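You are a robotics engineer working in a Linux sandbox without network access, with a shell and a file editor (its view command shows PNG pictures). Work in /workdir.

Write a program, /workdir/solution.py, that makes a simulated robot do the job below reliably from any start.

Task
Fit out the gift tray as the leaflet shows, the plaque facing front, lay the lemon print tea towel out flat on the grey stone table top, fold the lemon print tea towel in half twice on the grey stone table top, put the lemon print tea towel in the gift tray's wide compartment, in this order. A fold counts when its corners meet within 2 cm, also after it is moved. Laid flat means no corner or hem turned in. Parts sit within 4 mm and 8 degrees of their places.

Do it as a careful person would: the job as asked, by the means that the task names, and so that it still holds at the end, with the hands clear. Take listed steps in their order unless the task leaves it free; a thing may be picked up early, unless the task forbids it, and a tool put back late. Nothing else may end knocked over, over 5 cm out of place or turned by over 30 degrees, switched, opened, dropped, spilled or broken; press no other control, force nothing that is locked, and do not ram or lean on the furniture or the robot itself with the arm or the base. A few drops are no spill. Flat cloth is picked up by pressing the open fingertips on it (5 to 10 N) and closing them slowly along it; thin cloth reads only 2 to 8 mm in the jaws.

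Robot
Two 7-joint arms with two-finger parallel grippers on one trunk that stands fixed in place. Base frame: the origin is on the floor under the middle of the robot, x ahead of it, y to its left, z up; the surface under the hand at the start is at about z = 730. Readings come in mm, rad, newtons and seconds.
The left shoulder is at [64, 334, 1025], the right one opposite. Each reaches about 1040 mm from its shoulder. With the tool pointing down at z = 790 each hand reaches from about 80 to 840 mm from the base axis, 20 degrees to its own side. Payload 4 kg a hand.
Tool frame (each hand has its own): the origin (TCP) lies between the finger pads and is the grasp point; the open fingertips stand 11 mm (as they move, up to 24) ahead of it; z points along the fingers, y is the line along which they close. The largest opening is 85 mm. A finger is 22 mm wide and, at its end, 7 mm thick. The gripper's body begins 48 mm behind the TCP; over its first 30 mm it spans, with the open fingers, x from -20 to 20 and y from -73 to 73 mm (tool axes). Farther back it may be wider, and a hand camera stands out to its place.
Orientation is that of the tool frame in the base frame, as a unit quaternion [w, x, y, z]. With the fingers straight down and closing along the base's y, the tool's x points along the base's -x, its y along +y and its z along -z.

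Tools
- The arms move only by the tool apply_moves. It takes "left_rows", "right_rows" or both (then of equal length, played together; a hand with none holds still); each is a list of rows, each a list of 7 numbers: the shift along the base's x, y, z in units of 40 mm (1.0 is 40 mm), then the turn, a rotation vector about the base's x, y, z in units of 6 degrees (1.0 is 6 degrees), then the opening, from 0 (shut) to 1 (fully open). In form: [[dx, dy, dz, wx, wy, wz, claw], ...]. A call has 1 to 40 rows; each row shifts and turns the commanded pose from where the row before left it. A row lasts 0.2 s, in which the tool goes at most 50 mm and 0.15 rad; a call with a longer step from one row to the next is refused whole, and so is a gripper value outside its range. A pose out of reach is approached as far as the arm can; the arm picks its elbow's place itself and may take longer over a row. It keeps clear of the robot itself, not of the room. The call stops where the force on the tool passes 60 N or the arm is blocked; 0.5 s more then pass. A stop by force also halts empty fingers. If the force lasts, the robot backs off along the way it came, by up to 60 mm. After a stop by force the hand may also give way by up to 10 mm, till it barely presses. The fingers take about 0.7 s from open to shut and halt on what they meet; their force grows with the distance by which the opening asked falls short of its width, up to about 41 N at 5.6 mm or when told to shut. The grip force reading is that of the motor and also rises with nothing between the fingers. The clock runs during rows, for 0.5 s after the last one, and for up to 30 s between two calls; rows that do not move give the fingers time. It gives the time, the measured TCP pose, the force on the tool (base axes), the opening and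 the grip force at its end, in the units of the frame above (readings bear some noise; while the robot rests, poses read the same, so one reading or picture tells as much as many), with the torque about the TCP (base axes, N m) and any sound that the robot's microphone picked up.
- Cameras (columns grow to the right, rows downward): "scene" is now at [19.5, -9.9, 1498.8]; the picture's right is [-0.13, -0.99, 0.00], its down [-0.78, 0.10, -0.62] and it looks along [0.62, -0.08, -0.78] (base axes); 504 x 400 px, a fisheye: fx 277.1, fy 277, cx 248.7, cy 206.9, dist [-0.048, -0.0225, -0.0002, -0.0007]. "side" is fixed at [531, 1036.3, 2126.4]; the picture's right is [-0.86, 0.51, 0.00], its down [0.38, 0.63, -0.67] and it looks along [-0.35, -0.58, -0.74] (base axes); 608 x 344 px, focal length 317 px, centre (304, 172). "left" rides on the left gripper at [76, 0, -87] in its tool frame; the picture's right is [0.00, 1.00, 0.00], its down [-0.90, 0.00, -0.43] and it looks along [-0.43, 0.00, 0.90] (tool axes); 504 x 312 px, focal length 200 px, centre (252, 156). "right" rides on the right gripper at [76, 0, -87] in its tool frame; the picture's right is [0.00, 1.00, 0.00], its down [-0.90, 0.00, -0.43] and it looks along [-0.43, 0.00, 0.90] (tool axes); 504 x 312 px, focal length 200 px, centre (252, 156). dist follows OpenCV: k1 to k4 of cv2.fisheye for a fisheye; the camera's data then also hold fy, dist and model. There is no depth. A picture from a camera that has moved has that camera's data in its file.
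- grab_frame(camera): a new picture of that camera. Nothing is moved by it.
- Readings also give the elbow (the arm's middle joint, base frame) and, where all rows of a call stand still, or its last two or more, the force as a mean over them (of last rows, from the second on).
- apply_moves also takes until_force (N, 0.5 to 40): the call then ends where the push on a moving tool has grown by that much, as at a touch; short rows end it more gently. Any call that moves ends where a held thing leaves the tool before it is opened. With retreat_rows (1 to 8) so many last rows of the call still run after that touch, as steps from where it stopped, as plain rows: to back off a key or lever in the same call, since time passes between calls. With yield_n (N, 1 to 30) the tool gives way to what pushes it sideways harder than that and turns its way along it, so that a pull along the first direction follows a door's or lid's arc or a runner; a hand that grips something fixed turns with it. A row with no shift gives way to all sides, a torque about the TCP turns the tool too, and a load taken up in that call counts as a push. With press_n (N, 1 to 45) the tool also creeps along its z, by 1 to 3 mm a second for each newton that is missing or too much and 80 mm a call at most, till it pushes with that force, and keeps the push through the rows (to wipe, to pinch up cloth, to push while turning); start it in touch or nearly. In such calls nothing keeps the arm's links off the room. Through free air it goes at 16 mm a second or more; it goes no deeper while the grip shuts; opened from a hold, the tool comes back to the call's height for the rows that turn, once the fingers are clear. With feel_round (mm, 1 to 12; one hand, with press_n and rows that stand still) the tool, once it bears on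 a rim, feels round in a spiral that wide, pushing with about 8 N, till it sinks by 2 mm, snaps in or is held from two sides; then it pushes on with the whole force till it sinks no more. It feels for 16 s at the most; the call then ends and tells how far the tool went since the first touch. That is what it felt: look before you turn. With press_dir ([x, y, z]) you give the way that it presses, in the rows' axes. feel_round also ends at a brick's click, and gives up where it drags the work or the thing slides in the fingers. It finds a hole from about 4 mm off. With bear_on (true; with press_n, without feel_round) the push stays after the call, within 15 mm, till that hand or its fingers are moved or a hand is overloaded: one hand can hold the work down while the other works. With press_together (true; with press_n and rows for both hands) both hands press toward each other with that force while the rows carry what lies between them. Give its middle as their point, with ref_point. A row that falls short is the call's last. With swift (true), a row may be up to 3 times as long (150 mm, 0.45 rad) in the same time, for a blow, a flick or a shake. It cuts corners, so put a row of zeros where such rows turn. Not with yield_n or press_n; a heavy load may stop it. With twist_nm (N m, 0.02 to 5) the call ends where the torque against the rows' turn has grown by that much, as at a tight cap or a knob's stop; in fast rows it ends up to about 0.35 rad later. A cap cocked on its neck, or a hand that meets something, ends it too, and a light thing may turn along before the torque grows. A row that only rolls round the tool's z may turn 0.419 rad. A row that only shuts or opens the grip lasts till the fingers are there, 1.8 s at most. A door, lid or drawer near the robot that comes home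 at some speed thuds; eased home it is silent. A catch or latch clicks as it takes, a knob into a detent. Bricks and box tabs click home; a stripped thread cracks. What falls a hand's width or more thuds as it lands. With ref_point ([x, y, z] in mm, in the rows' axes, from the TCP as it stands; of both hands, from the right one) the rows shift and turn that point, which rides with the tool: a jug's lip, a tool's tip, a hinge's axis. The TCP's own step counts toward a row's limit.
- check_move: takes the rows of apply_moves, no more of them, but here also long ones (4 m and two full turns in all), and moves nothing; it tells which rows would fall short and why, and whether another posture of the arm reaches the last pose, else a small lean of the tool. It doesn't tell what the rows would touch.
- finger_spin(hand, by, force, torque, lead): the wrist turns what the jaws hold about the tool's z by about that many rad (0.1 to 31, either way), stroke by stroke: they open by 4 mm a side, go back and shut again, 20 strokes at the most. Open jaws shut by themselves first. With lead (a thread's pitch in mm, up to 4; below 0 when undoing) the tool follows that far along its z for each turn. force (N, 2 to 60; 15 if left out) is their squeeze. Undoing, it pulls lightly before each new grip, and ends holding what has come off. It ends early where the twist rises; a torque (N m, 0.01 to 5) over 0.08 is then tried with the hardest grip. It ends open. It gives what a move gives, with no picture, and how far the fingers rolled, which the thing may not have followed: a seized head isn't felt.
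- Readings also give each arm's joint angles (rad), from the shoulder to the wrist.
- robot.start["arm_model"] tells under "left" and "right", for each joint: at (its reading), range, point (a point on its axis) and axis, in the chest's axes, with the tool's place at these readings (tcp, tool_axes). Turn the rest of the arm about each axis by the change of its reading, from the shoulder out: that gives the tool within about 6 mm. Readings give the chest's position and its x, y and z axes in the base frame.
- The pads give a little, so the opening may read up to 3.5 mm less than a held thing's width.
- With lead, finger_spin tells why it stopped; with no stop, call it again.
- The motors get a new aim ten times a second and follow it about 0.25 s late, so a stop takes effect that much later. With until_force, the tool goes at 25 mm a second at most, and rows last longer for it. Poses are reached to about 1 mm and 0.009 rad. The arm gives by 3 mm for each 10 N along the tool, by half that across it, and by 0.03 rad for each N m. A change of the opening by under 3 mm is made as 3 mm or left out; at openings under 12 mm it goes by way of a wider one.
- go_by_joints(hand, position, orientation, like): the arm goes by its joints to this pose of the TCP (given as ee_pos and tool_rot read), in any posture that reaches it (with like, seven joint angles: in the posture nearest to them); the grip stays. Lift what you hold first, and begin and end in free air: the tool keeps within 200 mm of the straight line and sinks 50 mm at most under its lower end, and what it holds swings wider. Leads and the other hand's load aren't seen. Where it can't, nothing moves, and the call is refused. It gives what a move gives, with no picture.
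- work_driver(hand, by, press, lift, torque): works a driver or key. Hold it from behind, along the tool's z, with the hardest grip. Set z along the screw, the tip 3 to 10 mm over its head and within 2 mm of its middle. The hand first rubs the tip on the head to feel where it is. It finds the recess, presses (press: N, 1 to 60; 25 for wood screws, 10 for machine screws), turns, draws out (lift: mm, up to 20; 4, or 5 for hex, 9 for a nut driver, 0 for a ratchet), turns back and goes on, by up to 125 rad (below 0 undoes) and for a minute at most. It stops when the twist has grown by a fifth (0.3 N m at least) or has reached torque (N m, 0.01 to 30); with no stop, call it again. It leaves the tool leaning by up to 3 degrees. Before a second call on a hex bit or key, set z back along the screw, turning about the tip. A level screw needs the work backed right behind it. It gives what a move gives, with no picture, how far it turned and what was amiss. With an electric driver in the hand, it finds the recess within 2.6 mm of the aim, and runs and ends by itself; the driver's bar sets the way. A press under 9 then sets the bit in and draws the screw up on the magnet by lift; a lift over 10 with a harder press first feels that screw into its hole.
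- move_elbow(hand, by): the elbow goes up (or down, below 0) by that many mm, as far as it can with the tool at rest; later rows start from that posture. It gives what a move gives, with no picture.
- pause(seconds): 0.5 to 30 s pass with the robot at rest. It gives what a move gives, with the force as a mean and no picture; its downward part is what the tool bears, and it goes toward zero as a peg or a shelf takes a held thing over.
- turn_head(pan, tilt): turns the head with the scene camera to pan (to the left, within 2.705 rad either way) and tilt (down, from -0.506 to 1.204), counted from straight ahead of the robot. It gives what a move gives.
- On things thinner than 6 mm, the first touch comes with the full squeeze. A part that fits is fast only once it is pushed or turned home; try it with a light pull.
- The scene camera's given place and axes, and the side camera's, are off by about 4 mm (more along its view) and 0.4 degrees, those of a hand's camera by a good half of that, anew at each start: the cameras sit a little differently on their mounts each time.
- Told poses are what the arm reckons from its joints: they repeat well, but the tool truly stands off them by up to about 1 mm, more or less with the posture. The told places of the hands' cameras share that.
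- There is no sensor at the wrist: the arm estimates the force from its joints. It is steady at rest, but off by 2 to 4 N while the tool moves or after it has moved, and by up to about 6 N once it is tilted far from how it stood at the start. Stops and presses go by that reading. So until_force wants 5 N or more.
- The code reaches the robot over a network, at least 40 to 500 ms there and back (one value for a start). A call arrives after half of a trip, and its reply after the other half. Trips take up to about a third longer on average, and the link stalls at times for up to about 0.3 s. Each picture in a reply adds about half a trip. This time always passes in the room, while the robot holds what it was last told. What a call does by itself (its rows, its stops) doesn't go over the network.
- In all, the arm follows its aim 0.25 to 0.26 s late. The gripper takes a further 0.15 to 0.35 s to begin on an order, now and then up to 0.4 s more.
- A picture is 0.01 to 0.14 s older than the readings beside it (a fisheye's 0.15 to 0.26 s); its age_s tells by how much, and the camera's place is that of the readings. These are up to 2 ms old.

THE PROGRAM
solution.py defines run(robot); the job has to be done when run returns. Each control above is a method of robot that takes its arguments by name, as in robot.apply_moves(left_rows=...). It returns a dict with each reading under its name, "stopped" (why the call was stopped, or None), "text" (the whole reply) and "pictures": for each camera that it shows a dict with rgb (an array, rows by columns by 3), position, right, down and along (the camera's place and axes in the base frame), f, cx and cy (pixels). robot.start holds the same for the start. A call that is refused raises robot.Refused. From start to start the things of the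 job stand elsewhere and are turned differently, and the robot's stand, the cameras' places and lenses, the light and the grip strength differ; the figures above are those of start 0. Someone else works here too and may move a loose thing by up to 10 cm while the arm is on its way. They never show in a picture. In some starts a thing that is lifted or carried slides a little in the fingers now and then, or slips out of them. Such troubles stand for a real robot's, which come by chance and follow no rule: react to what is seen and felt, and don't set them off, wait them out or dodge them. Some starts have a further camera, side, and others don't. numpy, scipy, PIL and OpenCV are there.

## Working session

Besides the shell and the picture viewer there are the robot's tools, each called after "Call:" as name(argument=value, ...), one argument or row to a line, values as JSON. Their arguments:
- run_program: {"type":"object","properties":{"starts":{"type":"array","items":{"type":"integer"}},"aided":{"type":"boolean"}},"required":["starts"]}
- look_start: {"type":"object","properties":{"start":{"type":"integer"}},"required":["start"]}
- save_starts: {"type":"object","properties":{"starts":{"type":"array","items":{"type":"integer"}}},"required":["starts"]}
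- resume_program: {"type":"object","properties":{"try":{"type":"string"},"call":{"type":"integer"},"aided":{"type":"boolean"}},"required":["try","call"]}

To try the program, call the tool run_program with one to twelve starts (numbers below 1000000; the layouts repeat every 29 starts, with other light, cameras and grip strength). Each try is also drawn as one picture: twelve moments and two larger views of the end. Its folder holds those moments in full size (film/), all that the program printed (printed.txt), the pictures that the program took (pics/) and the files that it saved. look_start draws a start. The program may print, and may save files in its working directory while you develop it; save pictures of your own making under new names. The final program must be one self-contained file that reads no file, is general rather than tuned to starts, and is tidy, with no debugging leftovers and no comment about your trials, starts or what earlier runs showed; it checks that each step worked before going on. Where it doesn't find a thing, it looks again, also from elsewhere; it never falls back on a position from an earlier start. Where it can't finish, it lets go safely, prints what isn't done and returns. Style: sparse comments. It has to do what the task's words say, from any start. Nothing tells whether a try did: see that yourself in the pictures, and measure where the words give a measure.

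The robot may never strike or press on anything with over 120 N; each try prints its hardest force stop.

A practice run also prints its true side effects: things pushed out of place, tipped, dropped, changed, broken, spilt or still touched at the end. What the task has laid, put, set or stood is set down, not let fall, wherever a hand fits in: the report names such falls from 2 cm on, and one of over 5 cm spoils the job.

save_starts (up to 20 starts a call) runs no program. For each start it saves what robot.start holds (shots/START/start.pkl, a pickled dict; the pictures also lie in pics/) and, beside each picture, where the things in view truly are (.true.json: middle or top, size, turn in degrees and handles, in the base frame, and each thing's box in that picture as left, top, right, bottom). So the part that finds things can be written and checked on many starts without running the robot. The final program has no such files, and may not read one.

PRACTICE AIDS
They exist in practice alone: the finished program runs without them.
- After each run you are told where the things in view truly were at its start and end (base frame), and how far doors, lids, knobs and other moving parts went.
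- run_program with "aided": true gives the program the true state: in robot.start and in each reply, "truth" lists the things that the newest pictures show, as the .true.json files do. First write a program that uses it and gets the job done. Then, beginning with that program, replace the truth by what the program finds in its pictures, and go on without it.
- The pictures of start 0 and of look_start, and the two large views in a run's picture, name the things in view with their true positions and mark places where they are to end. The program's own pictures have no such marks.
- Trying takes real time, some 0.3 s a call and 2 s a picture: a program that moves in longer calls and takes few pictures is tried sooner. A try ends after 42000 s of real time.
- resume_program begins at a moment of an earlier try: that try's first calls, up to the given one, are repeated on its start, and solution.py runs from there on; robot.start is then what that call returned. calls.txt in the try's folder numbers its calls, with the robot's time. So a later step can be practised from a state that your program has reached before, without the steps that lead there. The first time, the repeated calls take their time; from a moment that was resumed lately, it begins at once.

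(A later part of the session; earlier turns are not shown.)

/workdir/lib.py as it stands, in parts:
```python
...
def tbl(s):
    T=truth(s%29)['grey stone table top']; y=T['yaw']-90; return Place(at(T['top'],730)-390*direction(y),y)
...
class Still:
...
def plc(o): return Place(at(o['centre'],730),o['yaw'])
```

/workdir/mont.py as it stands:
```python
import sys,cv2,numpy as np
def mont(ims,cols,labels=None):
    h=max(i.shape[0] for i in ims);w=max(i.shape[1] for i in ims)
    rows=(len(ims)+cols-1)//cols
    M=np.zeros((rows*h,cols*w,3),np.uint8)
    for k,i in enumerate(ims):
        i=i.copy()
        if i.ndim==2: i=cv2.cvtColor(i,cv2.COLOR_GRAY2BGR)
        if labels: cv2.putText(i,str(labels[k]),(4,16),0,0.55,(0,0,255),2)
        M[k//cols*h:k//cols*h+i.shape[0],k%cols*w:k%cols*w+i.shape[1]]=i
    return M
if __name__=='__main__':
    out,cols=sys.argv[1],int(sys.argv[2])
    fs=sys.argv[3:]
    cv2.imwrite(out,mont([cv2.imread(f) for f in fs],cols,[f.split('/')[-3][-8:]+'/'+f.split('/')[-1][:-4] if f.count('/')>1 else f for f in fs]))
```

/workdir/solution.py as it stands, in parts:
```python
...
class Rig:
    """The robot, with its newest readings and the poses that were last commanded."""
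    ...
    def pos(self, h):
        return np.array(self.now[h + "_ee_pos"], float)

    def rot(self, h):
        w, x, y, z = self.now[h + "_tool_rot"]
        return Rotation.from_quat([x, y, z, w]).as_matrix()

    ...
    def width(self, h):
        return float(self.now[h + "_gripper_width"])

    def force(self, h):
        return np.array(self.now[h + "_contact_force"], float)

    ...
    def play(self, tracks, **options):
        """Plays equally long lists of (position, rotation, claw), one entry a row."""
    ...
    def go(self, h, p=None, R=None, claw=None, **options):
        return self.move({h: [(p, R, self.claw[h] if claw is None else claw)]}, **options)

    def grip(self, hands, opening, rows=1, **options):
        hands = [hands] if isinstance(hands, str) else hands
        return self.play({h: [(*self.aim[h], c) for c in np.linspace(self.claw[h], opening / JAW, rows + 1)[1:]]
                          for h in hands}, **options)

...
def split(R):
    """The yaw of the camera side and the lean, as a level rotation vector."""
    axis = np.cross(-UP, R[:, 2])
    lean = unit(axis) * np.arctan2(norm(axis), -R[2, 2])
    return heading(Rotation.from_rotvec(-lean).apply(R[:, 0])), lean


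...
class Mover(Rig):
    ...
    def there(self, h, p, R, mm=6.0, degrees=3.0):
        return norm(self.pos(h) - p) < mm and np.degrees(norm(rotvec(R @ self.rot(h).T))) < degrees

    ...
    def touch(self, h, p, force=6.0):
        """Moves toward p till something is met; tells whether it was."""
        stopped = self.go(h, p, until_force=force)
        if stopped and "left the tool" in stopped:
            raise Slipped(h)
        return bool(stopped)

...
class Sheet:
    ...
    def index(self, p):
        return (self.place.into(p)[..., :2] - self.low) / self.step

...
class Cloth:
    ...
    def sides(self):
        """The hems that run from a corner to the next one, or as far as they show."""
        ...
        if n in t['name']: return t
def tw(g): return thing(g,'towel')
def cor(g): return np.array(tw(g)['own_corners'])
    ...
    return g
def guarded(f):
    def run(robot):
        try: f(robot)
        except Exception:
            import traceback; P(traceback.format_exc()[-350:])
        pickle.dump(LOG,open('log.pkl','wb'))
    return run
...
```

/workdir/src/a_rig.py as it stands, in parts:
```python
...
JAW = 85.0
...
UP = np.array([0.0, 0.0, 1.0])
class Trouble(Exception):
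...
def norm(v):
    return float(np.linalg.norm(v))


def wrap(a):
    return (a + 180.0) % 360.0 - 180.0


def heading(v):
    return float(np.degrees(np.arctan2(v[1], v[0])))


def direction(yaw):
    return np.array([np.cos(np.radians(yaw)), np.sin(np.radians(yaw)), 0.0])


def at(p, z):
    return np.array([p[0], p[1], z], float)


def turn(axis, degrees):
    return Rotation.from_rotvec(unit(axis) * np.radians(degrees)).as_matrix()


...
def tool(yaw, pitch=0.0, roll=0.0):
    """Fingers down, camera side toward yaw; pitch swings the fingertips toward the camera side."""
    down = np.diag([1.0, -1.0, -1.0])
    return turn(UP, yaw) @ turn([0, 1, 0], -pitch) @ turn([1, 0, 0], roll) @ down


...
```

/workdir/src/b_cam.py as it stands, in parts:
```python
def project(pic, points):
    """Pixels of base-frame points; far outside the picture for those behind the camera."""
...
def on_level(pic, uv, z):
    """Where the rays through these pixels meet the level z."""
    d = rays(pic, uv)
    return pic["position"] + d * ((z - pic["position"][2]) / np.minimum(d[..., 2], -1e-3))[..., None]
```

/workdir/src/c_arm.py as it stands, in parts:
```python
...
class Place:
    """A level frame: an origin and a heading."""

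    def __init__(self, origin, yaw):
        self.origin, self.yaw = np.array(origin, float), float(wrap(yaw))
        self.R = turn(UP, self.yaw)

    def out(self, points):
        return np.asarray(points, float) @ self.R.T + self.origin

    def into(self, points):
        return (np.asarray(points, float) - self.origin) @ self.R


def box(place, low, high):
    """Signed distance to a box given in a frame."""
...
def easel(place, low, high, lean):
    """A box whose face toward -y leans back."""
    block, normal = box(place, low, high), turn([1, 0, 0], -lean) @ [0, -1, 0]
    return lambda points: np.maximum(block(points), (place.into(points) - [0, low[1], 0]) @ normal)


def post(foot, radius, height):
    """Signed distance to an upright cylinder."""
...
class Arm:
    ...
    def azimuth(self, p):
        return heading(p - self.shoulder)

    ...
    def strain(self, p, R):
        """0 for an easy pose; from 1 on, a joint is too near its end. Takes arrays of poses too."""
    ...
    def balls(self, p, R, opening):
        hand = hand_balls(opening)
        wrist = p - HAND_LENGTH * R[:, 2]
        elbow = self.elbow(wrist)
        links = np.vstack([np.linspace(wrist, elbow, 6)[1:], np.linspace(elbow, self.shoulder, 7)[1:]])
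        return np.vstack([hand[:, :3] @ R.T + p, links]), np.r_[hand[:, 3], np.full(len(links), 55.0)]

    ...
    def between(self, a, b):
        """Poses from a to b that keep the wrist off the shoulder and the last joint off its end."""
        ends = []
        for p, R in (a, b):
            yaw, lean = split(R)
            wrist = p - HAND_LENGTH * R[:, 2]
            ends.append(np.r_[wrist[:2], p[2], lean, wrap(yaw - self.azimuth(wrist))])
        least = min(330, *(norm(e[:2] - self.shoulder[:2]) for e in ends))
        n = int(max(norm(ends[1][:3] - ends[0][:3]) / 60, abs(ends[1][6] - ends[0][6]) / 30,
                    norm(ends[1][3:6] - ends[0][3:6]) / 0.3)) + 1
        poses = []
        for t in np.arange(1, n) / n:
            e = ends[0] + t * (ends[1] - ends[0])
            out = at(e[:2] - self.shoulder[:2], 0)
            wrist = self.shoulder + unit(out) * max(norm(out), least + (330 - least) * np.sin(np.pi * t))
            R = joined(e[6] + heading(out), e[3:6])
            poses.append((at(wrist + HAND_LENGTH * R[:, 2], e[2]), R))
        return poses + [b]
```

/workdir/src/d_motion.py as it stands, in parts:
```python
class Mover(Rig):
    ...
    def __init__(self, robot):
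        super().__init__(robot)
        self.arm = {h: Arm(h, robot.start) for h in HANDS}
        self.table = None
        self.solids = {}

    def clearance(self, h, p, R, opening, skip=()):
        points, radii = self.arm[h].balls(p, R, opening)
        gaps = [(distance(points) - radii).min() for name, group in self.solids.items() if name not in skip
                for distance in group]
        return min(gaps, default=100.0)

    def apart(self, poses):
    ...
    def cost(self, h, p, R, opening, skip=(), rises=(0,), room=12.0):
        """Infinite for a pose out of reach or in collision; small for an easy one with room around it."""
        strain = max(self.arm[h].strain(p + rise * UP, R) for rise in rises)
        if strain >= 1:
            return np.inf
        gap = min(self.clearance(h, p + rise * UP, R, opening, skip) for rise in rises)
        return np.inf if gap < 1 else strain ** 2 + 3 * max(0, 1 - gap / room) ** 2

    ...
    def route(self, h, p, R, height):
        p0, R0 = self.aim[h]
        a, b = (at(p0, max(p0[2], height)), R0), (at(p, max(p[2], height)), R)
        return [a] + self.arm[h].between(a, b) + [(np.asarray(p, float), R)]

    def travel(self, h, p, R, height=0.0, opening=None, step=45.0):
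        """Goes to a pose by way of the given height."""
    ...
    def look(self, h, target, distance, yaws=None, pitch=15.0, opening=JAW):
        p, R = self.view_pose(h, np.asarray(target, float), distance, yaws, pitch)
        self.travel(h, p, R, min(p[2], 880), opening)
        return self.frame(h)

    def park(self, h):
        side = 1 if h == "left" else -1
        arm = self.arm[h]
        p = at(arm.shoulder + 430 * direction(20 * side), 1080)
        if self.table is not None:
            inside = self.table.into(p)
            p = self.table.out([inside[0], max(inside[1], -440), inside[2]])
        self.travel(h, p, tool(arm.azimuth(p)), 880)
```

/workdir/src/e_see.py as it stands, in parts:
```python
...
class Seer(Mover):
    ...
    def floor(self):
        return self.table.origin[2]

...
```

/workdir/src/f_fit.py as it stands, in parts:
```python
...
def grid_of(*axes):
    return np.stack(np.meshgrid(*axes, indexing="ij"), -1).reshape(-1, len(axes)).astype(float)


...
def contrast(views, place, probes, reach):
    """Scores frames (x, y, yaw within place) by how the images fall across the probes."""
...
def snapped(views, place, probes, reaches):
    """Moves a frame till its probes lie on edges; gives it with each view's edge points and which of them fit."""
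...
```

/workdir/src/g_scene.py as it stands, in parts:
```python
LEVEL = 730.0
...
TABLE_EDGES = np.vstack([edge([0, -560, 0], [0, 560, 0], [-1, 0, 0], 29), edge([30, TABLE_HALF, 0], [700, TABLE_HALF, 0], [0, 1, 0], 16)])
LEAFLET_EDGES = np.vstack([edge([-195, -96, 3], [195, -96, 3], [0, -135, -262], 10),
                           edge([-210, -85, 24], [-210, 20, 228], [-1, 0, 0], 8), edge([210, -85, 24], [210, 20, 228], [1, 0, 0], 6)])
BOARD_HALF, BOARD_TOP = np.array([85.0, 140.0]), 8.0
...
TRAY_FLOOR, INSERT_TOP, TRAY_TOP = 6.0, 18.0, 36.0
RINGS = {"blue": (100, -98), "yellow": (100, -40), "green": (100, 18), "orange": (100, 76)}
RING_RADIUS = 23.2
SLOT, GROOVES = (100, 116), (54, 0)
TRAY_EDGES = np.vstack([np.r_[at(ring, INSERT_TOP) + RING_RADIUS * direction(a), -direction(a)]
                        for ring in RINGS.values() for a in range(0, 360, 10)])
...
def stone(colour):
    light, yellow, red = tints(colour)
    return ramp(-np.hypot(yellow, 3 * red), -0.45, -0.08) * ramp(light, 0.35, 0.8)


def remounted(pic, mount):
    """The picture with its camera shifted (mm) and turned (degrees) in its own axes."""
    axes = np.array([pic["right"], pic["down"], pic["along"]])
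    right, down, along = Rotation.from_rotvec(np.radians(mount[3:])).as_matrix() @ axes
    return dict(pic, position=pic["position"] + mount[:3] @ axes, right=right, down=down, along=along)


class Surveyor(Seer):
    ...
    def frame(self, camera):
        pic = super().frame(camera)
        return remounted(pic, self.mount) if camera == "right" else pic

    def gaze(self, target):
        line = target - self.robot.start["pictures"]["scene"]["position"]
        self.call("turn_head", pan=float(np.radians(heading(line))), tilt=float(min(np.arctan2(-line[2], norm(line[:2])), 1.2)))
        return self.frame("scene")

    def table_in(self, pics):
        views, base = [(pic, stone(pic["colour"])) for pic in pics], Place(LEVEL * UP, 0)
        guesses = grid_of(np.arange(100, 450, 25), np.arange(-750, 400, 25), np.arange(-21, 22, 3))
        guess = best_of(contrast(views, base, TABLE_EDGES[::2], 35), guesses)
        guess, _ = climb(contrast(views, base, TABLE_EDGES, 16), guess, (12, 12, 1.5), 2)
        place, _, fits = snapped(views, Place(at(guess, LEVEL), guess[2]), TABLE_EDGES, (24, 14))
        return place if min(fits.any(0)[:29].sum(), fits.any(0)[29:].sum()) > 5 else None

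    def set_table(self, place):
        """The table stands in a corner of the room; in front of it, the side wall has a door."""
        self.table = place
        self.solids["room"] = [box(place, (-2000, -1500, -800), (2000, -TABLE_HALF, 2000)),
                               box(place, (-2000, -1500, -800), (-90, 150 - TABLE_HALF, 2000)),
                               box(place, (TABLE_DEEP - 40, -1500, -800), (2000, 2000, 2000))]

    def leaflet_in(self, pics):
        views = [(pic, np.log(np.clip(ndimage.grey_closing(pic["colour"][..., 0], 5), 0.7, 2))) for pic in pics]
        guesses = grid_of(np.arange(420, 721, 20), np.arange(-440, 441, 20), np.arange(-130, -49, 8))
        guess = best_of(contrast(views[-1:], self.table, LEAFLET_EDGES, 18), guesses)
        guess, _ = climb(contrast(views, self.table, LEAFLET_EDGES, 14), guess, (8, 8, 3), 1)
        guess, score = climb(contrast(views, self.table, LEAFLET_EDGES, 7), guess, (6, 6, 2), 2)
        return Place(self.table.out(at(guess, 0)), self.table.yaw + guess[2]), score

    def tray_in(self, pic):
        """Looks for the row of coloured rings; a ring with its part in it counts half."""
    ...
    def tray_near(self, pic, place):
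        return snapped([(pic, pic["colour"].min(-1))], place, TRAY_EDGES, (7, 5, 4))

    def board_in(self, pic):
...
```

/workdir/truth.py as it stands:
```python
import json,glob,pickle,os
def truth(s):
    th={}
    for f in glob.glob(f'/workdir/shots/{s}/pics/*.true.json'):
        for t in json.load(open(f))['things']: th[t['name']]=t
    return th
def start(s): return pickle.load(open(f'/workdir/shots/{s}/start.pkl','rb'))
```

View /workdir/v/a.png

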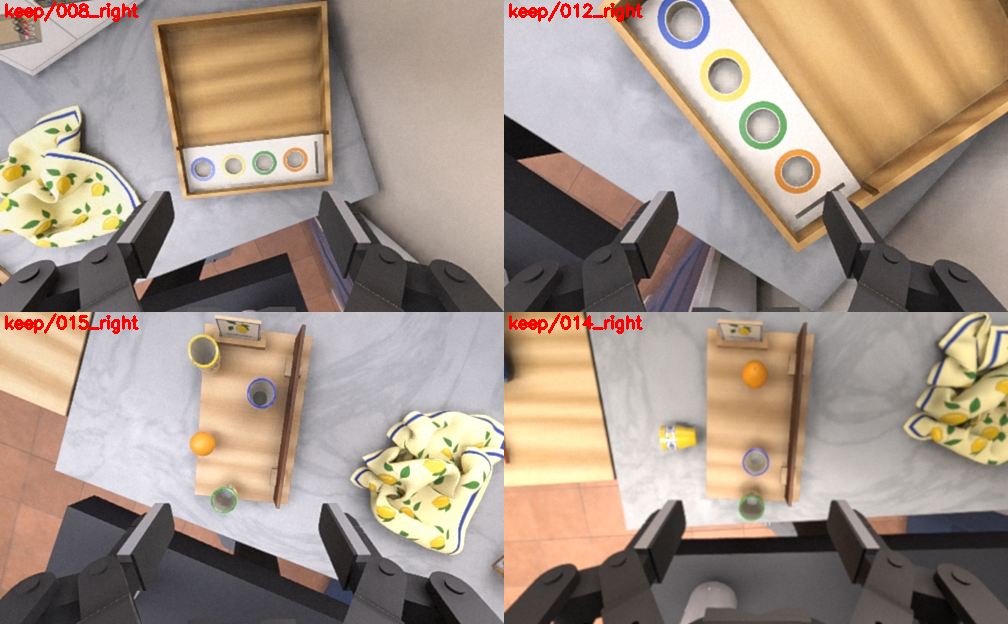

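```bash
cd /workdir && python3 - <<'E'
import re
def sub(f,a,b):
    t=open(f).read(); assert t.count(a)==1,(f,a,t.count(a)); open(f,'w').write(t.replace(a,b))
sub('src/c_arm.py','''    """A level frame: an origin and a heading."""

    def __init__(self, origin, yaw):
        self.origin, self.yaw = np.array(origin, float), float(wrap(yaw))
        self.R = turn(UP, self.yaw)
''','''    """A frame: an origin, a heading, and how far its z is tilted toward that heading."""

    def __init__(self, origin, yaw, tilt=0.0):
        self.origin, self.yaw, self.tilt = np.array(origin, float), float(wrap(yaw)), tilt
        self.R = Rotation.from_euler("ZY", [yaw, tilt], degrees=True).as_matrix()

    def inner(self, point, yaw=0.0):
        return Place(self.out(point), self.yaw + yaw)
''')
sub('src/d_motion.py','''        self.solids = {}

    def clearance(self, h, p, R, opening, skip=()):
        points, radii = self.arm[h].balls(p, R, opening)
''','''        self.solids = {}
        self.load = {}

    def clearance(self, h, p, R, opening, skip=(), load=None):
        points, radii = self.arm[h].balls(p, R, opening)
        if load is not None:
            points, radii = np.vstack([points, load @ R.T + p]), np.r_[radii, np.zeros(len(load))]
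''')
sub('src/d_motion.py','''        return [a] + self.arm[h].between(a, b) + [(np.asarray(p, float), R)]
''','''        return [a] + [self.dodged(h, *pose) for pose in self.arm[h].between(a, b)] + [b, (np.asarray(p, float), R)]

    def dodged(self, h, p, R):
        """A pose on the way, shifted off the wall and the leaflet as far as is needed."""
        low = [name for name in self.solids if name not in ("room", "leaflet")]
        for shift in sorted(((u, v, 0) for u in range(-120, 61, 20) for v in range(0, 221, 20)), key=norm):
            q = p + self.table.R @ shift
            if self.clearance(h, q, R, JAW, low, self.load.get(h)) > 18 and (not any(shift) or self.arm[h].strain(q, R) < 1):
                return q, R
        return p, R
''')
sub('src/c_arm.py','''        return poses + [b]''','''        return poses''')
sub('src/c_arm.py','''"""Poses from a to b that''','''"""Poses between a and b that''')
sub('src/c_arm.py','''abs(ends[1][6] - ends[0][6]) / 30''','''abs(ends[1][6] - ends[0][6]) / 23''')
sub('src/d_motion.py','''        side = 1 if h == "left" else -1
        arm = self.arm[h]
        p = at(arm.shoulder + 430 * direction(20 * side), 1080)
        if self.table is not None:
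            inside = self.table.into(p)
            p = self.table.out([inside[0], max(inside[1], -440), inside[2]])
''','''        arm = self.arm[h]
        u, v, z = self.table.into(at(arm.shoulder + 420 * direction(wide if h == "left" else -wide), 1080))
        p = self.table.out([u, max(v, -440), z])
''')
sub('src/d_motion.py','def park(self, h):','def park(self, h, wide=20):')
sub('src/g_scene.py','contrast(views[-1:], self.table, LEAFLET_EDGES, 18)','contrast(views, self.table, LEAFLET_EDGES, 18)')
E
grep -n "between(" src/*.py; grep -n "solids" src/[t-v]*.py; python3 - <<'E'
import sys; sys.path.insert(0,'/workdir')
from lib import *
for s in range(0,29,2):
    st=start(s); tb=tbl(s); print(s,tb.into(st['left_ee_pos']).round(),tb.into(st['right_ee_pos']).round(),st['head pan, tilt'], round(heading(tb.out([300,0,0]))))
E
```

```text
src/c_arm.py:126:    def between(self, a, b):
src/d_motion.py:46:        return [a] + [self.dodged(h, *pose) for pose in self.arm[h].between(a, b)] + [b, (np.asarray(p, float), R)]
src/u_towel.py:217:            self.solids["arm"] = [spheres(*self.arm[other(h)].balls(*self.pose(other(h)), 10))]
src/u_towel.py:224:                del self.solids["arm"]
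0 [138. 356. 311.] [ 166. -147.  352.] [-0.129, 0.902] -34
2 [156. 324. 289.] [247. -74. 328.] [-0.667, 0.953] -38
4 [172. 390. 340.] [ 263. -187.  301.] [-0.771, 0.923] -37
6 [274. 292. 305.] [190. -51. 342.] [-0.223, 1.025] -11
8 [241. 269. 268.] [ 215. -158.  251.] [0.016, 1.009] -7
10 [289. 292. 335.] [ 288. -168.  297.] [-0.138, 1.049] -5
12 [157. 346. 307.] [ 257. -112.  346.] [-0.49, 1.201] -30
14 [321. 329. 287.] [ 275. -138.  264.] [-0.244, 0.709] -24
16 [157. 267. 297.] [ 288. -132.  301.] [-0.492, 0.768] -25
18 [225. 251. 346.] [ 246. -115.  319.] [-0.182, 0.677] -13
20 [159. 287. 306.] [ 242. -106.  330.] [-0.325, 0.815] -31
22 [138. 394. 319.] [ 308. -147.  264.] [-0.332, 1.028] -40
24 [174. 393. 302.] [ 241. -189.  277.] [-0.499, 1.121] -36
26 [164. 414. 286.] [ 286. -146.  300.] [-0.531, 0.794] -42
28 [305. 371. 244.] [ 211. -135.  341.] [-0.225, 1.07] -5
```

```bash
cd /workdir && cat >> src/g_scene.py <<'E'

    def set_tray(self, place):
        self.tray = place
        blocks = [((-150, -138), (150, 138), TRAY_FLOOR), ((58, -138), (150, 138), INSERT_TOP),
                  ((-150, -138), (-142, 138), TRAY_TOP), ((142, -138), (150, 138), TRAY_TOP),
                  ((-150, -138), (150, -130), TRAY_TOP), ((-150, 130), (150, 138), TRAY_TOP)]
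        self.solids["tray"] = [box(place, (*low, -50), (*high, top)) for low, high, top in blocks]

    def set_board(self, place):
        self.board = place
        blocks = [(-BOARD_HALF, BOARD_HALF, BOARD_TOP), ((46, -112), (74, -84), 20), ((46, 84), (74, 112), 20),
                  ((-66, 108), (10, 136), 20)]
        self.solids["board"] = [box(place, (*low, -50), (*high, top)) for low, high, top in blocks]

    def overview(self, v, u=220):
        return self.look("right", self.table.out([u, v, 0]), 400, pitch=12)

    def find_tray(self):
        for v, u in ((-380, 220), (-300, 300), (0, 220), (380, 220)):
            pic = self.overview(v, u)
            place, _, fits = self.tray_in(pic)
            if fits.mean() > (0.6 if self.tray is None else 0.3):
                self.set_tray(place)
                return pic
        raise Trouble("the tray is not to be seen")

    def find_board(self):
        for v, u in ((360, 200), (280, 280), (0, 220), (-380, 220)):
            pic = self.overview(v, u)
            place = self.board_in(pic)
            if place:
                self.set_board(place)
                return pic
        raise Trouble("the board with the parts is not to be seen")

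    def survey(self):
        self.park("left", 55)
        scenes = []
        for pan in (-20, 0, -45):
            scenes.append(self.gaze(at(560 * direction(pan), LEVEL)))
            table = self.table_in(scenes)
            if table:
                break
        else:
            raise Trouble("the table is not to be seen")
        self.set_table(table)
        pics = [self.find_tray()]
        scenes.append(self.gaze(table.out([400, -150, 0])))
        pics.append(self.find_board())
        scenes.append(self.frame("scene"))
        self.set_table(snapped([(pic, stone(pic["colour"])) for pic in pics], table, TABLE_EDGES, (30, 12, 8))[0])
        self.leaflet = self.leaflet_in(scenes)[0]
        self.solids["leaflet"] = [easel(self.leaflet, (-215, -104, -50), (215, 96, 270), 26)]
        self.calibrate(pics[0])

    def calibrate(self, overview):
        """Learns how the right camera sits on its mount by looking at the rings with the hand turned several ways."""
        p, pics = self.tray.out([45, 0, 125]), [overview]
        yaws = sorted(self.tray.yaw + np.arange(0, 360, 90), key=lambda yaw: wrap(yaw - self.arm["right"].azimuth(p)))
        for yaw in yaws:
            if self.cost("right", p, tool(yaw), JAW) < 2.5:
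                self.travel("right", p, tool(yaw))
                pics.append(self.frame("right"))
        marks, rings = [], TRAY_EDGES[:, :3] + RING_RADIUS * TRAY_EDGES[:, 3:]
        for pic in pics:
            _, points, fits = self.tray_in(pic)
            marks.append((pic, project(pic, points[fits]), rings[fits[0]]))

        def misses(x):
            tray = self.tray.inner(at(x[6:8], 0), x[8])
            spots = [on_level(remounted(pic, x[:6]), uv, self.floor() + INSERT_TOP) - tray.out(ring) for pic, uv, ring in marks]
            return np.r_[np.linalg.norm(np.vstack(spots), axis=1) - RING_RADIUS - x[9], x[:3] / 3, x[3:6] * 3, x[9] * 3]
        x = least_squares(misses, np.zeros(10), loss="soft_l1").x
        self.mount = x[:6]
        self.set_tray(self.tray.inner(at(x[6:8], 0), x[8]))
E
cat > src/h_parts.py <<'E'


def lathe(*profile):
    """Pieces (corner points, coloured) of a turned body, from rows of (height, radius, coloured above)."""
    circles = [(np.array([at(r * direction(a), z) for a in range(0, 360, 15)]), shown) for z, r, shown in profile]
    return [(np.vstack([a, b]), shown) for (a, shown), (b, _) in zip(circles, circles[1:])]


class Part:
    """A thing that goes into the tray. Its frame is at its middle, with z up and a plate's face toward x."""

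    def __init__(self, name, colour, half, pieces, grip, seat, seat_yaw=0, lying=90):
        self.name, self.colour, self.half, self.pieces = name, colour, np.array(half, float), pieces
        self.grip, self.seat, self.seat_yaw, self.lying = grip * UP, at(seat, TRAY_FLOOR + half[2]), seat_yaw, lying
        self.round = half[0] == half[1]

    def solid(self, place):
        if self.round and not place.tilt:
            return post(place.origin, self.half[0], self.half[2])
        return box(place, -self.half, self.half)

    def corners(self):
        return grid_of(*[(-1, 1)] * 3) * self.half

    def across(self, side):
        return 2 * self.half[0 if side % 180 else 1]


CUP = lathe((-26, 13, 1), (-14, 15, 1), (3, 18.5, 0), (19, 19.6, 1), (26, 20.3, 1)) + lathe((26, 18, 0), (26, 18, 0))
LEMON = lathe((-25, 15, 1), (-13, 16, 1), (-5, 18.7, 1), (3, 19.5, 1), (11, 17.7, 1), (18, 13, 1), (24, 5, 1))
DIVIDER = Part("divider", "brown", (3, 133, 23), [(grid_of((-3, 3), (-133, 133), (-23, 23)), 1)], 11, GROOVES)
PLAQUE = Part("plaque", "yellow", (2, 30, 30), [], 19, SLOT, -90)
CANDLE = Part("candle", "orange", (19.5, 19.5, 25), LEMON, 6, RINGS["orange"])
CUPS = [Part(colour + " cup", colour, (20.3, 20.3, 26), CUP, 14, RINGS[colour], lying=79) for colour in ("green", "yellow", "blue")]
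PARTS = [DIVIDER, PLAQUE, CANDLE] + CUPS
E
cat > t8.py <<'E'
from lib import *
import time
LF=pickle.load(open('leaflets.pkl','rb'))
PITCHES=np.arange(-80,81,10); AHEAD=10
NAMES={'divider':'tray divider','plaque':'gift plaque','candle':'citrus candle','green cup':'green gift cup','yellow cup':'yellow gift cup','blue cup':'blue gift cup'}
def world(s,cls=Surveyor):
    g=cls(Still(start(s))); T=truth(s); g.set_table(tbl(s)); g.set_tray(plc(T['wooden gift tray'])); g.set_board(plc(T['cup board']))
    g.solids['leaflet']=[easel(plc(LF[s]) if s in LF else g.table.inner([600,-290,0],-90),(-215,-104,-50),(215,96,270),26)]
    g.solids['top']=[box(g.table,(0,-600,-40),(800,1200,0))]
    P={}
    for p in PARTS:
        o=T[NAMES[p.name]]; P[p.name]=Place(o['centre'],o['yaw']-(90 if p is PLAQUE else 0),o['tilt'] if o['tilt']>10 else 0); g.solids[p.name]=[p.solid(P[p.name])]
    return g,P
def holds(g,h,part,place,sides):
    out=np.full((len(PITCHES),len(sides)),np.inf)
    for i,pt in enumerate(PITCHES):
        for j,sd in enumerate(sides):
            R=place.R@tool(sd,pt)
            if R[2,2]>-.55: continue
            p=place.out(part.grip)-AHEAD*R[:,2]
            if g.arm[h].strain(p,R)>=1: continue
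            gap=g.clearance(h,p,R,part.across(sd)+10,[k for k in g.solids if k not in('room','leaflet')])
            out[i,j]=g.cost(h,p,R,part.across(sd)+10,(part.name,),(0,60),4)+(pt/90)**2+3*max(0,1-gap/15)**2
    return out
if __name__=='__main__':
  for s in range(29):
    g,P=world(s); txt=[]
    for p in PARTS:
        seat=g.tray.inner(p.seat,p.seat_yaw); sides=range(0,360,15 if p.round else 90)
        if P[p.name].tilt: txt.append('lying')
        else:
            a,b=holds(g,'right',p,P[p.name],sides),holds(g,'right',p,seat,sides)
            if p.round: c=a.min(1)+b.min(1); txt.append('%.1f@%d'%(c.min(),PITCHES[c.argmin()]))
            elif p is DIVIDER: c=a[:,1::2].min(1)+b[:,1::2].min(1); txt.append('%.1f@%d'%(c.min(),PITCHES[c.argmin()]))
            else:
                c=a+b; f=lambda c:'%.1f@%d'%(c.min(),PITCHES[c.min(1).argmin()])
                txt.append('[thick %s (%s %s) wide %s (%s %s)]'%(f(c[:,1::2]),f(a[:,1::2]),f(b[:,1::2]),f(c[:,::2]),f(a[:,::2]),f(b[:,::2])))
        g.solids[p.name]=[p.solid(seat)]
    print(s,' '.join(txt))
E
time python3 t8.py
```

```text
0 0.0@0 [thick 0.4@-10 (0.0@0 0.4@-10) wide 2.5@-10 (0.0@0 1.7@-10)] 0.0@0 lying 0.0@0 0.0@0
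1 0.0@0 [thick inf@-80 (0.4@-50 0.0@0) wide inf@-80 (0.1@-30 inf@-80)] 0.0@-10 0.0@0 0.1@20 0.0@-10
2 0.0@0 [thick 0.3@-30 (0.0@0 0.2@-30) wide 4.1@50 (0.0@0 3.2@50)] 0.1@20 0.0@0 lying 0.0@0
3 0.0@0 [thick 0.3@0 (0.0@-10 0.0@0) wide inf@-80 (0.0@-10 inf@-80)] 0.4@10 0.0@0 0.0@0 0.0@0
4 0.0@-10 [thick 0.1@20 (0.0@0 0.1@20) wide 2.2@30 (0.0@0 1.9@30)] 0.3@-10 0.0@10 0.0@-10 0.1@-10
5 0.0@0 [thick 0.0@-10 (0.0@0 0.0@-10) wide 1.7@10 (0.0@0 1.7@10)] 0.0@0 0.0@0 0.0@0 0.0@0
6 0.0@0 [thick inf@-80 (0.1@-20 0.0@0) wide 1.9@-30 (0.1@-30 1.7@0)] 0.0@-10 0.0@10 0.0@10 0.0@0
7 0.0@0 [thick 0.0@0 (0.0@0 0.0@0) wide 1.7@-10 (0.0@0 1.7@-10)] 0.0@0 lying lying 0.0@-10
8 0.0@0 [thick inf@-80 (0.2@-40 0.0@0) wide inf@-80 (0.3@50 inf@-80)] 0.6@20 0.1@-20 0.1@20 0.1@20
9 0.0@0 [thick inf@-80 (0.1@-30 inf@-80) wide 2.1@-20 (0.1@-30 1.7@-20)] 0.0@-10 lying 0.0@-10 0.1@-10
10 0.0@0 [thick inf@-80 (0.1@-30 inf@-80) wide 2.8@-40 (0.2@-40 1.7@-20)] 0.1@20 0.0@-10 lying 0.0@-10
11 0.0@-10 [thick 0.3@-30 (0.0@0 0.2@-30) wide inf@-80 (0.0@0 inf@-80)] 0.5@20 0.0@10 0.0@-10 0.0@0
12 0.0@0 [thick 0.0@10 (0.0@0 0.0@10) wide 1.9@-30 (0.0@0 1.8@-30)] lying 0.0@0 0.0@0 0.0@-10
13 0.0@0 [thick inf@-80 (0.3@-50 0.0@0) wide 2.3@50 (0.2@-40 2.0@50)] 0.1@10 0.0@10 0.1@20 0.0@0
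14 0.0@0 [thick 0.1@0 (0.0@-10 0.0@0) wide 1.7@-10 (0.0@-10 1.7@0)] 0.0@0 0.0@0 0.0@0 0.0@-10
15 0.0@0 [thick 0.0@0 (0.0@0 0.0@0) wide inf@-80 (0.0@0 inf@-80)] 0.0@10 lying lying 0.0@0
16 0.0@0 [thick 0.4@-20 (0.0@-10 0.3@-20) wide inf@-80 (0.0@10 inf@-80)] 0.0@0 0.0@0 0.0@0 0.0@0
17 0.0@0 [thick 0.0@0 (0.0@0 0.0@0) wide inf@-80 (0.0@0 inf@-80)] 0.0@10 0.0@0 lying 0.1@20
18 0.0@0 [thick inf@-80 (0.0@-20 0.0@0) wide 1.8@-20 (0.0@-20 1.7@0)] lying 0.0@0 0.0@10 lying
19 0.0@0 [thick 0.4@-30 (0.0@0 0.2@-30) wide inf@-80 (0.0@0 inf@-80)] 0.1@-20 lying 0.0@0 0.0@0
20 0.0@0 [thick 0.0@-10 (0.0@0 0.0@-10) wide inf@-80 (0.0@0 inf@-80)] 0.0@0 0.0@0 0.0@0 0.0@-10
21 0.0@0 [thick 0.4@-30 (0.1@-30 0.0@0) wide inf@-80 (0.3@50 inf@-80)] 0.0@10 lying 0.1@-20 0.0@-10
22 0.0@0 [thick 0.1@-20 (0.0@0 0.1@-20) wide inf@-80 (0.0@0 inf@-80)] 0.1@10 0.0@0 0.0@0 0.0@-10
23 0.0@0 [thick inf@-80 (0.1@-30 0.0@-10) wide inf@-80 (0.2@-40 inf@-80)] 0.3@10 0.0@-10 0.1@20 0.1@20
24 0.0@0 [thick 0.1@-20 (0.0@0 0.1@-20) wide 2.3@-20 (0.0@0 2.1@-40)] 0.0@10 0.0@-10 lying lying
25 0.0@0 [thick 0.3@-30 (0.0@0 0.2@-30) wide 2.0@30 (0.0@0 1.8@30)] 0.1@-20 0.0@10 lying 0.0@0
26 0.0@0 [thick 0.1@-20 (0.0@0 0.1@-20) wide inf@-80 (0.0@0 inf@-80)] 0.0@10 0.0@-10 0.0@0 0.0@0
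27 0.0@0 [thick inf@-80 (0.0@-20 0.0@-10) wide inf@-80 (0.1@-30 inf@-80)] 0.5@20 0.0@0 lying 0.1@20
28 0.0@0 [thick inf@-80 (0.1@-30 0.0@0) wide 3.0@40 (0.6@-50 1.9@40)] 0.1@-20 lying 0.3@-30 0.0@-10
real	1m1.297s
user	1m0.063s
sys	0m0.131s
```

```bash
cd /workdir && cat >> src/h_parts.py <<'E'


class Finder(Surveyor):
    pass
E
cat > src/i_fitter.py <<'E'


PITCHES = np.arange(-80, 81, 10)
AHEAD, PLAY = 10.0, 9.0
CARRY_HEIGHT = 160.0


class Holds:
    """What each way to hold a part in one place costs, by pitch and by the side of the camera."""

    def __init__(self, mover, h, part, place):
        self.h, self.part, self.place = h, part, place
        self.sides = np.arange(0, 360, 15 if part.round else 90)
        self.costs = np.full((len(PITCHES), len(self.sides)), np.inf)
        low = [name for name in mover.solids if name not in ("room", "leaflet")]
        for i, j in np.ndindex(self.costs.shape):
            p, R = self.pose(i, j)
            opening = part.across(self.sides[j]) + PLAY
            if R[2, 2] < -0.55 and mover.arm[h].strain(p, R) < 1:
                points, radii = mover.arm[h].balls(p, R, opening)
                if (points[:, 2] - radii).min() > mover.floor() + 1:
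                    self.costs[i, j] = mover.cost(h, p, R, opening, (part.name,), (0, 70), 5) + (PITCHES[i] / 70) ** 2
            if np.isfinite(self.costs[i, j]):
                self.costs[i, j] += 3 * max(0, 1 - mover.clearance(h, p, R, opening, low) / 18) ** 2

    def pose(self, i, j, place=None):
        place = place or self.place
        R = place.R @ tool(self.sides[j], PITCHES[i])
        return place.out(self.part.grip) - AHEAD * R[:, 2], R


def cheapest(source, target, extra=0.0):
    """The cost of the best carry, its pitch, and its side at either end."""
    costs = source.costs[:, :, None] + target.costs[:, None, :] + np.reshape(extra, (-1, 1, 1))
    if not source.part.round:
        period = 180 if source.part is DIVIDER else 360
        costs += np.where((source.sides[:, None] - target.sides) % period, np.inf, 4 * (source.sides % 180 == 0))
    return costs.min(), *np.unravel_index(costs.argmin(), costs.shape)


class Fitter(Finder):
    """Brings the parts to their seats."""

    def settle(self, h, p, R):
        """Takes out what the arm falls short of a pose."""
        self.go(h, p, R)
        for _ in range(3):
            if self.there(h, p, R, 0.25, 0.12):
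                break
            self.go(h, self.aim[h][0] + p - self.pos(h), R @ self.rot(h).T @ self.aim[h][1])

    def pick(self, source, i, j):
        h, part = source.h, source.part
        across = part.across(source.sides[j])
        p, R = source.pose(i, j)
        opening = max([across + PLAY] + [w for w in (across + 14, across + 22) if self.clearance(h, p, R, w, (part.name,)) > 3])
        self.travel(h, p - 45 * R[:, 2], R, self.floor() + CARRY_HEIGHT, opening)
        place = self.part_near(self.frame(h), part, source.place)
        p, R = source.pose(i, j, place)
        self.settle(h, p - 32 * R[:, 2], R)
        if self.touch(h, self.aim[h][0] + 32 * R[:, 2], 12):
            raise Trouble(f"the fingers meet something at the {part.name}")
        self.grip(h, max(across - 5, 0))
        if not across - 4.5 < self.width(h) < across + 3 or self.width(h) < 0.8:
            raise Trouble(f"the {part.name} is not in the fingers")
        p, R = self.pose(h)
        self.load[h] = (place.out(part.corners()) - p) @ R
        self.solids.pop(part.name, None)
        self.go(h, self.aim[h][0] + 24 * UP, step=12)

    def seat(self, target, i, j):
        h, part = target.h, target.part
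        depth = (TRAY_TOP if part is DIVIDER else INSERT_TOP) - TRAY_FLOOR
        p, R = target.pose(i, j)
        self.travel(h, p + (depth + 30) * UP, R, self.floor() + CARRY_HEIGHT)
        self.hovering(self.frame(h), part)
        p, R = target.pose(i, j, self.tray.inner(part.seat, part.seat_yaw))
        self.settle(h, p + (depth + 5) * UP, R)
        self.frame(h)
        self.touch(h, self.aim[h][0] - (depth + 9) * UP, 6)
        self.note("touch", self.pos(h) - p)
        if self.pos(h)[2] > p[2] + 2.5:
            self.play({h: [(*self.aim[h], self.claw[h])] * 5}, press_n=15, press_dir=[0, 0, -1], feel_round=3)
            self.note("felt", self.pos(h) - p)
        self.release(h, part.across(target.sides[j]))

    def release(self, h, across):
        self.grip(h, across + PLAY)
        self.load.pop(h, None)
        self.go(h, self.aim[h][0] + 60 * UP, step=20)
E
cat > exp_head.py <<'E'
import time,pickle
LOG=[]; TRUTH={}
_call=Rig.call
OUT=open('out.txt','w')
def P(*a): print(*a,file=OUT,flush=True)
def call(self,name,**a):
    t=time.time(); r=_call(self,name,**a)
    for o in r.get('truth') or []: TRUTH[o['name']]=o
    LOG.append((name,a,{k:v for k,v in r.items() if k!='pictures'},time.time()-t))
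    if name=='grab_frame': pickle.dump(LOG,open('log.pkl','wb'))
    odd=[l[:200] for l in r['text'].split('\n') if 'short' in l or ('stopped' in l and 'as was asked' not in l) or ('feel_round' in a and ': ' not in l[:26])]
    if odd and name!='check_move': P('  !',len(LOG),odd)
    return r
Rig.call=call
def thing(g,n):
    for o in g.robot.start.get('truth') or []: TRUTH.setdefault(o['name'],o)
    for t in TRUTH.values():
        if n in t['name']: return t
NAMES={'divider':'tray divider','plaque':'gift plaque','candle':'citrus candle','green cup':'green gift cup','yellow cup':'yellow gift cup','blue cup':'blue gift cup'}
def err(a,b): return np.r_[b.into(a.origin)[:2],wrap(a.yaw-b.yaw)].round(1).tolist() if a is not None else None
def plc(o): return Place(at(o['centre'],730),o['yaw'])
def true_place(g,part):
    o=thing(g,NAMES[part.name]); return Place(o['centre'],o['yaw']-(90 if part is PLAQUE else 0),o['tilt'] if o['tilt']>10 else 0)
def L(v,n=1): return np.round(v,n).tolist()
T0=time.time()
def guarded(f):
    def run(robot):
        try: f(robot)
        except Exception:
            import traceback; P(traceback.format_exc()[-450:])
        pickle.dump(LOG,open('log.pkl','wb'))
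    return run
E
cp solution.py old/solution_012.py
python3 - <<'E'
t=open('/workdir/old/solution_012.py').read()
a=t.index("def tw(g)"); b=t.index("def guarded")
open('/workdir/exp_towel.py','w').write(t[a:b])
E
cat > x2.py <<'E'
class X(Fitter):
    def note(s,m,v): P('   ',m,L(v@s.tray.R),'F',L(s.force('right')),'w',s.width('right'),'c',len(LOG))
    def part_near(s,pic,part,place): return place
    def hovering(s,pic,part):
        pl,_,fits=s.tray_near(pic,s.tray); P('    hover tray',err(pl,s.tray),L(fits.mean(),2),'w',s.width('right'))
        if fits.mean()>.3: s.set_tray(pl)
@guarded
def run(robot):
    g=X(robot); g.survey()
    T=thing(g,'table top'); y=T['yaw']-90
    P('table',err(g.table,Place(at(T['top'],730)-390*direction(y),y)),'leaflet',err(g.leaflet,plc(thing(g,'leaflet'))),'tray',err(g.tray,plc(thing(g,'wooden gift'))),'mount',L(g.mount,2),'t',g.now['time'])
    g.find_board(); P('board',err(g.board,plc(thing(g,'cup board'))))
    places={p:true_place(g,p) for p in PARTS}
    places[DIVIDER]=g.board.inner([60,0,31]); places[PLAQUE]=g.board.inner([-27.6,121.5,38],-90)
    for p in PARTS: g.solids[p.name]=[p.solid(places[p])]
    for part in PARTS:
        if places[part].tilt: P(part.name,'lying'); continue
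        if part is PLAQUE: g.look('right',places[part].origin,190,yaws=[places[part].yaw+180+d for d in (0,20,-20)],pitch=50)
        a,b=Holds(g,'right',part,places[part]),Holds(g,'right',part,g.tray.inner(part.seat,part.seat_yaw))
        c,i,j,k=cheapest(a,b); P(part.name,'cost %.1f'%c,PITCHES[i],a.sides[j],b.sides[k],'t',g.now['time'])
        if not np.isfinite(c): continue
        try:
            g.pick(a,i,j); g.seat(b,i,k); g.solids[part.name]=[part.solid(b.place)]
        except Trouble as e:
            P('  trouble',repr(e),g.width('right')); g.release('right',part.across(a.sides[j]))
        pic=g.look('right',g.tray.out([90,0,18]),260); pl,_,fits=g.tray_near(pic,g.tray); P('    after tray',err(pl,g.tray),L(fits.mean(),2))
        if fits.mean()>.4: g.set_tray(pl)
        o=thing(g,NAMES[part.name]); P('    result',L(plc(thing(g,'wooden gift')).into(o['centre'])-part.seat),o['tilt'])
    P('t',g.now['time'],'real',time.time()-T0)
E
sed -i 's/PLAQUE = Part("plaque", "yellow", (2, 30, 30), \[\], 19,/PLAQUE = Part("plaque", "yellow", (2, 30, 30), [], 23,/' src/h_parts.py
cat src/[a-y]_*.py exp_head.py x2.py > solution.py; cat fake.py | head -60; cat sim/x.py
```

```text
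"""kinematic stand-in for the robot, to catch errors before a real try"""
import sys,os,runpy,numpy as np,cv2,time
from scipy.spatial.transform import Rotation
import lib
from truth import truth,start
class Refused(Exception): pass
class Bot:
    Refused=Refused
    def __init__(b,s,shape):
        b.start=dict(start(s)); t=truth(s); b.start['truth']=list(t.values()); b.now={k:v for k,v in b.start.items() if k!='pictures'}; b.t=0; b.shape=shape
        T=t['grey stone table top']; y=T['yaw']-90; b.table=lib.Place(lib.at(T['top'],730)-390*lib.direction(y),y)
        b.arm={h:lib.Arm(h,b.start) for h in lib.HANDS}; b.worst=0
    def pose(b,h):
        w,x,y,z=b.now[h+'_tool_rot']; return np.array(b.now[h+'_ee_pos'],float),Rotation.from_quat([x,y,z,w]).as_matrix()
    def reply(b,**k): b.now['time']=b.t; return dict(b.now,**{'text':'','stopped':None,'pictures':{},**k})
    def apply_moves(b,**a):
        stop=None
        for h in lib.HANDS:
            rows=a.get(h+'_rows')
            if not rows: continue
            p,R=b.pose(h); assert len(rows)<=40
            for r in rows:
                r=np.array(r); assert np.linalg.norm(r[:3])*40<=50.01 and np.linalg.norm(r[3:6])*6<=8.6,r
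                p=p+r[:3]*40; R=Rotation.from_rotvec(np.radians(r[3:6]*6)).as_matrix()@R
                s=b.arm[h].strain(p,R)
                if s>1.25 and b.t>6: print('   strain',h,round(float(s),1),b.table.into(p).round(),round(lib.split(R)[0]),round(np.degrees(lib.norm(lib.split(R)[1]))))
            if 'until_force' in a: p=p+[0,0,14]; stop='touch'
            x,y,z,w=Rotation.from_matrix(R).as_quat(); b.now[h+'_ee_pos']=p.tolist(); b.now[h+'_tool_rot']=[w,x,y,z]
            b.now[h+'_gripper_width']=max(rows[-1][6]*85,2.7); b.now[h+'_elbow']=b.arm[h].elbow(p-310*R[:,2]).tolist(); n=len(rows)
        b.t+=n*.2+.5
        return b.reply(stopped=stop)
    def move_elbow(b,**a): return b.reply()
    def turn_head(b,**a): return b.reply()
    def pause(b,**a): return b.reply()
    def grab_frame(b,camera):
        pic=dict(b.start['pictures'][camera])
        if camera in lib.HANDS:
            p,R=b.pose(camera); pic.update(position=p+R@lib.CAMERA_AT,right=R[:,1],down=R@lib.unit([-.9,0,-.43]),along=R@lib.unit([-.43,0,.9]))
            q=b.table.into(lib.on_level(pic,lib.pixels(pic),733)); im=np.full(pic['rgb'].shape,160,np.uint8)
            c,half=b.shape(b); d=np.minimum(half[0]-abs(q[...,0]-c[0]),half[1]-abs(q[...,1]-c[1]))
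            im[d>0]=(240,235,185); im[abs(d-13)<3]=(60,70,150); im[(d>30)&(np.hypot(q[...,0]%70-35,q[...,1]%70-35)<13)]=(230,210,40); pic['rgb']=cv2.GaussianBlur(im,(0,0),.6)
        return b.reply(pictures={camera:pic})
if __name__=='__main__':
    os.makedirs('/tmp/fk',exist_ok=True); os.chdir('/tmp/fk')
    def shape(b):
        if b.t<40: return (200,0),(90,150)
        if b.t<85: return (240,0),(155,205)
        return (240,0),((160,225) if b.t<135 else (80,225))
    for s in map(int,sys.argv[1:]):
        t=time.time(); b=Bot(s,shape); runpy.run_path('/workdir/solution.py')['run'](b); print('start',s,'sim',round(b.t),'cpu',round(time.time()-t,1))
        o=open('out.txt').read()
        if 'Error' in o or 'Trouble' in o or os.environ.get('V'): print(o[-int(os.environ.get('V',600)):])
import own,os,sys,time
from own import *
os.makedirs('/tmp/x',exist_ok=True); os.chdir('/tmp/x')
LEAF=pickle.load(open('/workdir/leaflets.pkl','rb'))
exec(open('/workdir/solution.py').read())
b=Bot(int(sys.argv[1]),nx=17,ny=13,young=1e6); b.flat(225,0); run(b); os.system("sed 's/\\[\\[.*\\]\\]//' out.txt")
```

Call:
run_program(
  starts=[14],
  aided=true,
)

```text
start 14: the program ran to its end; ended at 310 s after 165 calls; force stops 0; side effects: none; picture: runs/013_start14/film.png
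truly, at the start (base frame, mm): wooden gift tray middle [392.0, -631.0, 748.0], turned -84.0 degrees; tray divider middle [407.0, 76.0, 761.0], turned -90.0 degrees; blue gift cup middle [317.0, 131.0, 764.0], turned 87.0 degrees; yellow gift cup middle [409.0, 191.0, 764.0], turned -90.0 degrees; green gift cup middle [321.0, 202.0, 764.0], turned -133.0 degrees; citrus candle middle [491.0, 168.0, 764.0], turned -178.0 degrees; gift plaque middle [528.0, 164.0, 768.0], turned -90.0 degrees; lemon print tea towel middle [369.0, -204.0, 746.0], its own corners [[459.0, -195.0, 731.0], [339.0, -86.0, 731.0], [324.0, -335.0, 731.0], [481.0, -212.0, 741.0]], 30% lying open; grey stone table top top [603.0, -227.0, 730.0], turned 90.0 degrees; gift tray's wide compartment top [387.0, -585.0, 736.0], turned -84.0 degrees; cup board middle [406.0, 136.0, 740.0], turned -90.0 degrees; gift tray leaflet middle [832.0, -499.0, 863.0], turned -82.0 degrees
truly, at the end (base frame, mm): wooden gift tray middle [392.0, -630.0, 748.0], turned -84.0 degrees; tray divider middle [398.0, -685.0, 759.0], turned -84.0 degrees; blue gift cup middle [305.0, -741.0, 764.0], turned 51.0 degrees; yellow gift cup middle [363.0, -735.0, 764.0], turned 29.0 degrees; green gift cup middle [420.0, -729.0, 764.0], turned -10.0 degrees; citrus candle middle [477.0, -723.0, 765.0], turned -157.0 degrees; gift plaque middle [518.0, -718.0, 768.0], turned -84.0 degrees; lemon print tea towel middle [369.0, -204.0, 746.0], its own corners [[459.0, -195.0, 731.0], [339.0, -86.0, 731.0], [324.0, -335.0, 731.0], [481.0, -212.0, 741.0]], 30% lying open; grey stone table top top [603.0, -227.0, 730.0], turned 90.0 degrees; gift tray's wide compartment top [387.0, -584.0, 736.0], turned -84.0 degrees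; terracotta tile middle [399.0, 608.0, 734.0], turned -90.0 degrees; folded blue t-shirt middle [593.0, 597.0, 781.0], turned -90.0 degrees; folded blue t-shirt middle [594.0, 592.0, 761.0], turned -89.0 degrees
```

```bash
cd /workdir; cut -c1-330 runs/013_start14/out.txt; ls runs/013_start14/pics | grep png | tr '\n' ' '
```

```text
table [-8.2, 19.1, -0.1] leaflet [0.9, -1.5, -0.1] tray [1.1, 0.7, -0.1] mount [-1.0, 2.75, 3.87, -0.27, 0.5, -0.01] t 55.5
board [-1.1, 0.6, 0.0]
divider cost 0.0 0 90 90 t 63.5
    hover tray [0.3, -0.1, -0.0] 0.66 w 6.0
    touch [0.9, -0.4, 25.0] F [0.5, 0.4, 0.5] w 6.0 c 45
  ! 46 ["right joints allow a turn about the tool's z of: [4.887, -2.967]", 'the right tool went since the first touch: [-0.4, 1.0, -15.2]', 'stopped in row 5 (right hand): it sank and bears again, or is held from two sides; the commanded pose is now the measured one']
    felt [-0.8, -0.7, -1.3] F [-0.2, 1.4, 3.3] w 6.0 c 46
    after tray [0.2, -0.6, -0.0] 1.0
    result [1.3, 0.2, 0.0] 0
plaque cost 0.2 0 270 270 t 108.8
    hover tray [-0.6, 0.2, -0.0] 0.96 w 4.1
    touch [-0.7, 0.3, 1.9] F [0.2, 1.2, 3.5] w 4.1 c 71
    after tray [-0.0, -0.1, 0.0] 1.0
    result [-0.2, 1.2, 2.0] 0
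candle cost 0.4 10 135 60 t 147.7
    hover tray [-0.3, -0.0, -0.2] 0.12 w 37.7
    touch [-0.5, 0.5, 3.3] F [0.0, 0.4, 2.2] w 37.7 c 93
  ! 94 ["right joints allow a turn about the tool's z of: [4.189, -3.491]", 'the right tool went since the first touch: [-0.8, 0.0, -1.9]']
    felt [-0.0, -0.1, 1.4] F [6.6, 0.5, 6.4] w 37.2 c 94
    after tray [-0.3, 0.6, 0.1] 0.93
    result [1.4, -1.2, 4.0] 0
green cup cost 0.0 0 75 150 t 201.8
    hover tray [-0.1, -0.0, 0.0] 0.65 w 39.6
    touch [-0.8, 0.2, 2.3] F [0.4, 0.1, 1.9] w 39.6 c 118
    after tray [0.2, -0.2, 0.0] 0.81
    result [1.4, -0.5, 2.0] 0
yellow cup cost 0.0 -10 15 135 t 239.1
    hover tray [-0.2, -0.1, -0.0] 0.58 w 40.1
    touch [0.6, -0.3, 1.2] F [0.2, 0.1, 1.5] w 40.1 c 139
    after tray [0.2, 0.3, 0.0] 0.67
    result [1.4, 0.2, 2.0] 0
blue cup cost 0.6 -20 0 135 t 273.6
    hover tray [0.1, 0.1, -0.0] 0.41 w 39.6
    touch [0.1, -0.9, 1.8] F [0.9, -0.1, 2.1] w 39.6 c 161
    after tray [-0.1, -0.2, 0.0] 0.58
    result [1.3, -0.1, 2.0] 0
t 309.8 real 447.416631937027
000_left.png 000_right.png 000_scene.png 000_side.png 004_scene.png 007_right.png 010_scene.png 015_right.png 016_scene.png 021_right.png 024_right.png 027_right.png 031_right.png 035_right.png 038_right.png 049_right.png 054_right.png 062_right.png 066_right.png 069_right.png 081_right.png 086_right.png 094_right.png 097_right.png 107_right.png 112_right.png 121_right.png 124_right.png 135_right.png 140_right.png 146_right.png 148_right.png 158_right.png 164_right.png 169_right.png 173_right.png 183_right.png 188_right.png 193_right.png 
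```

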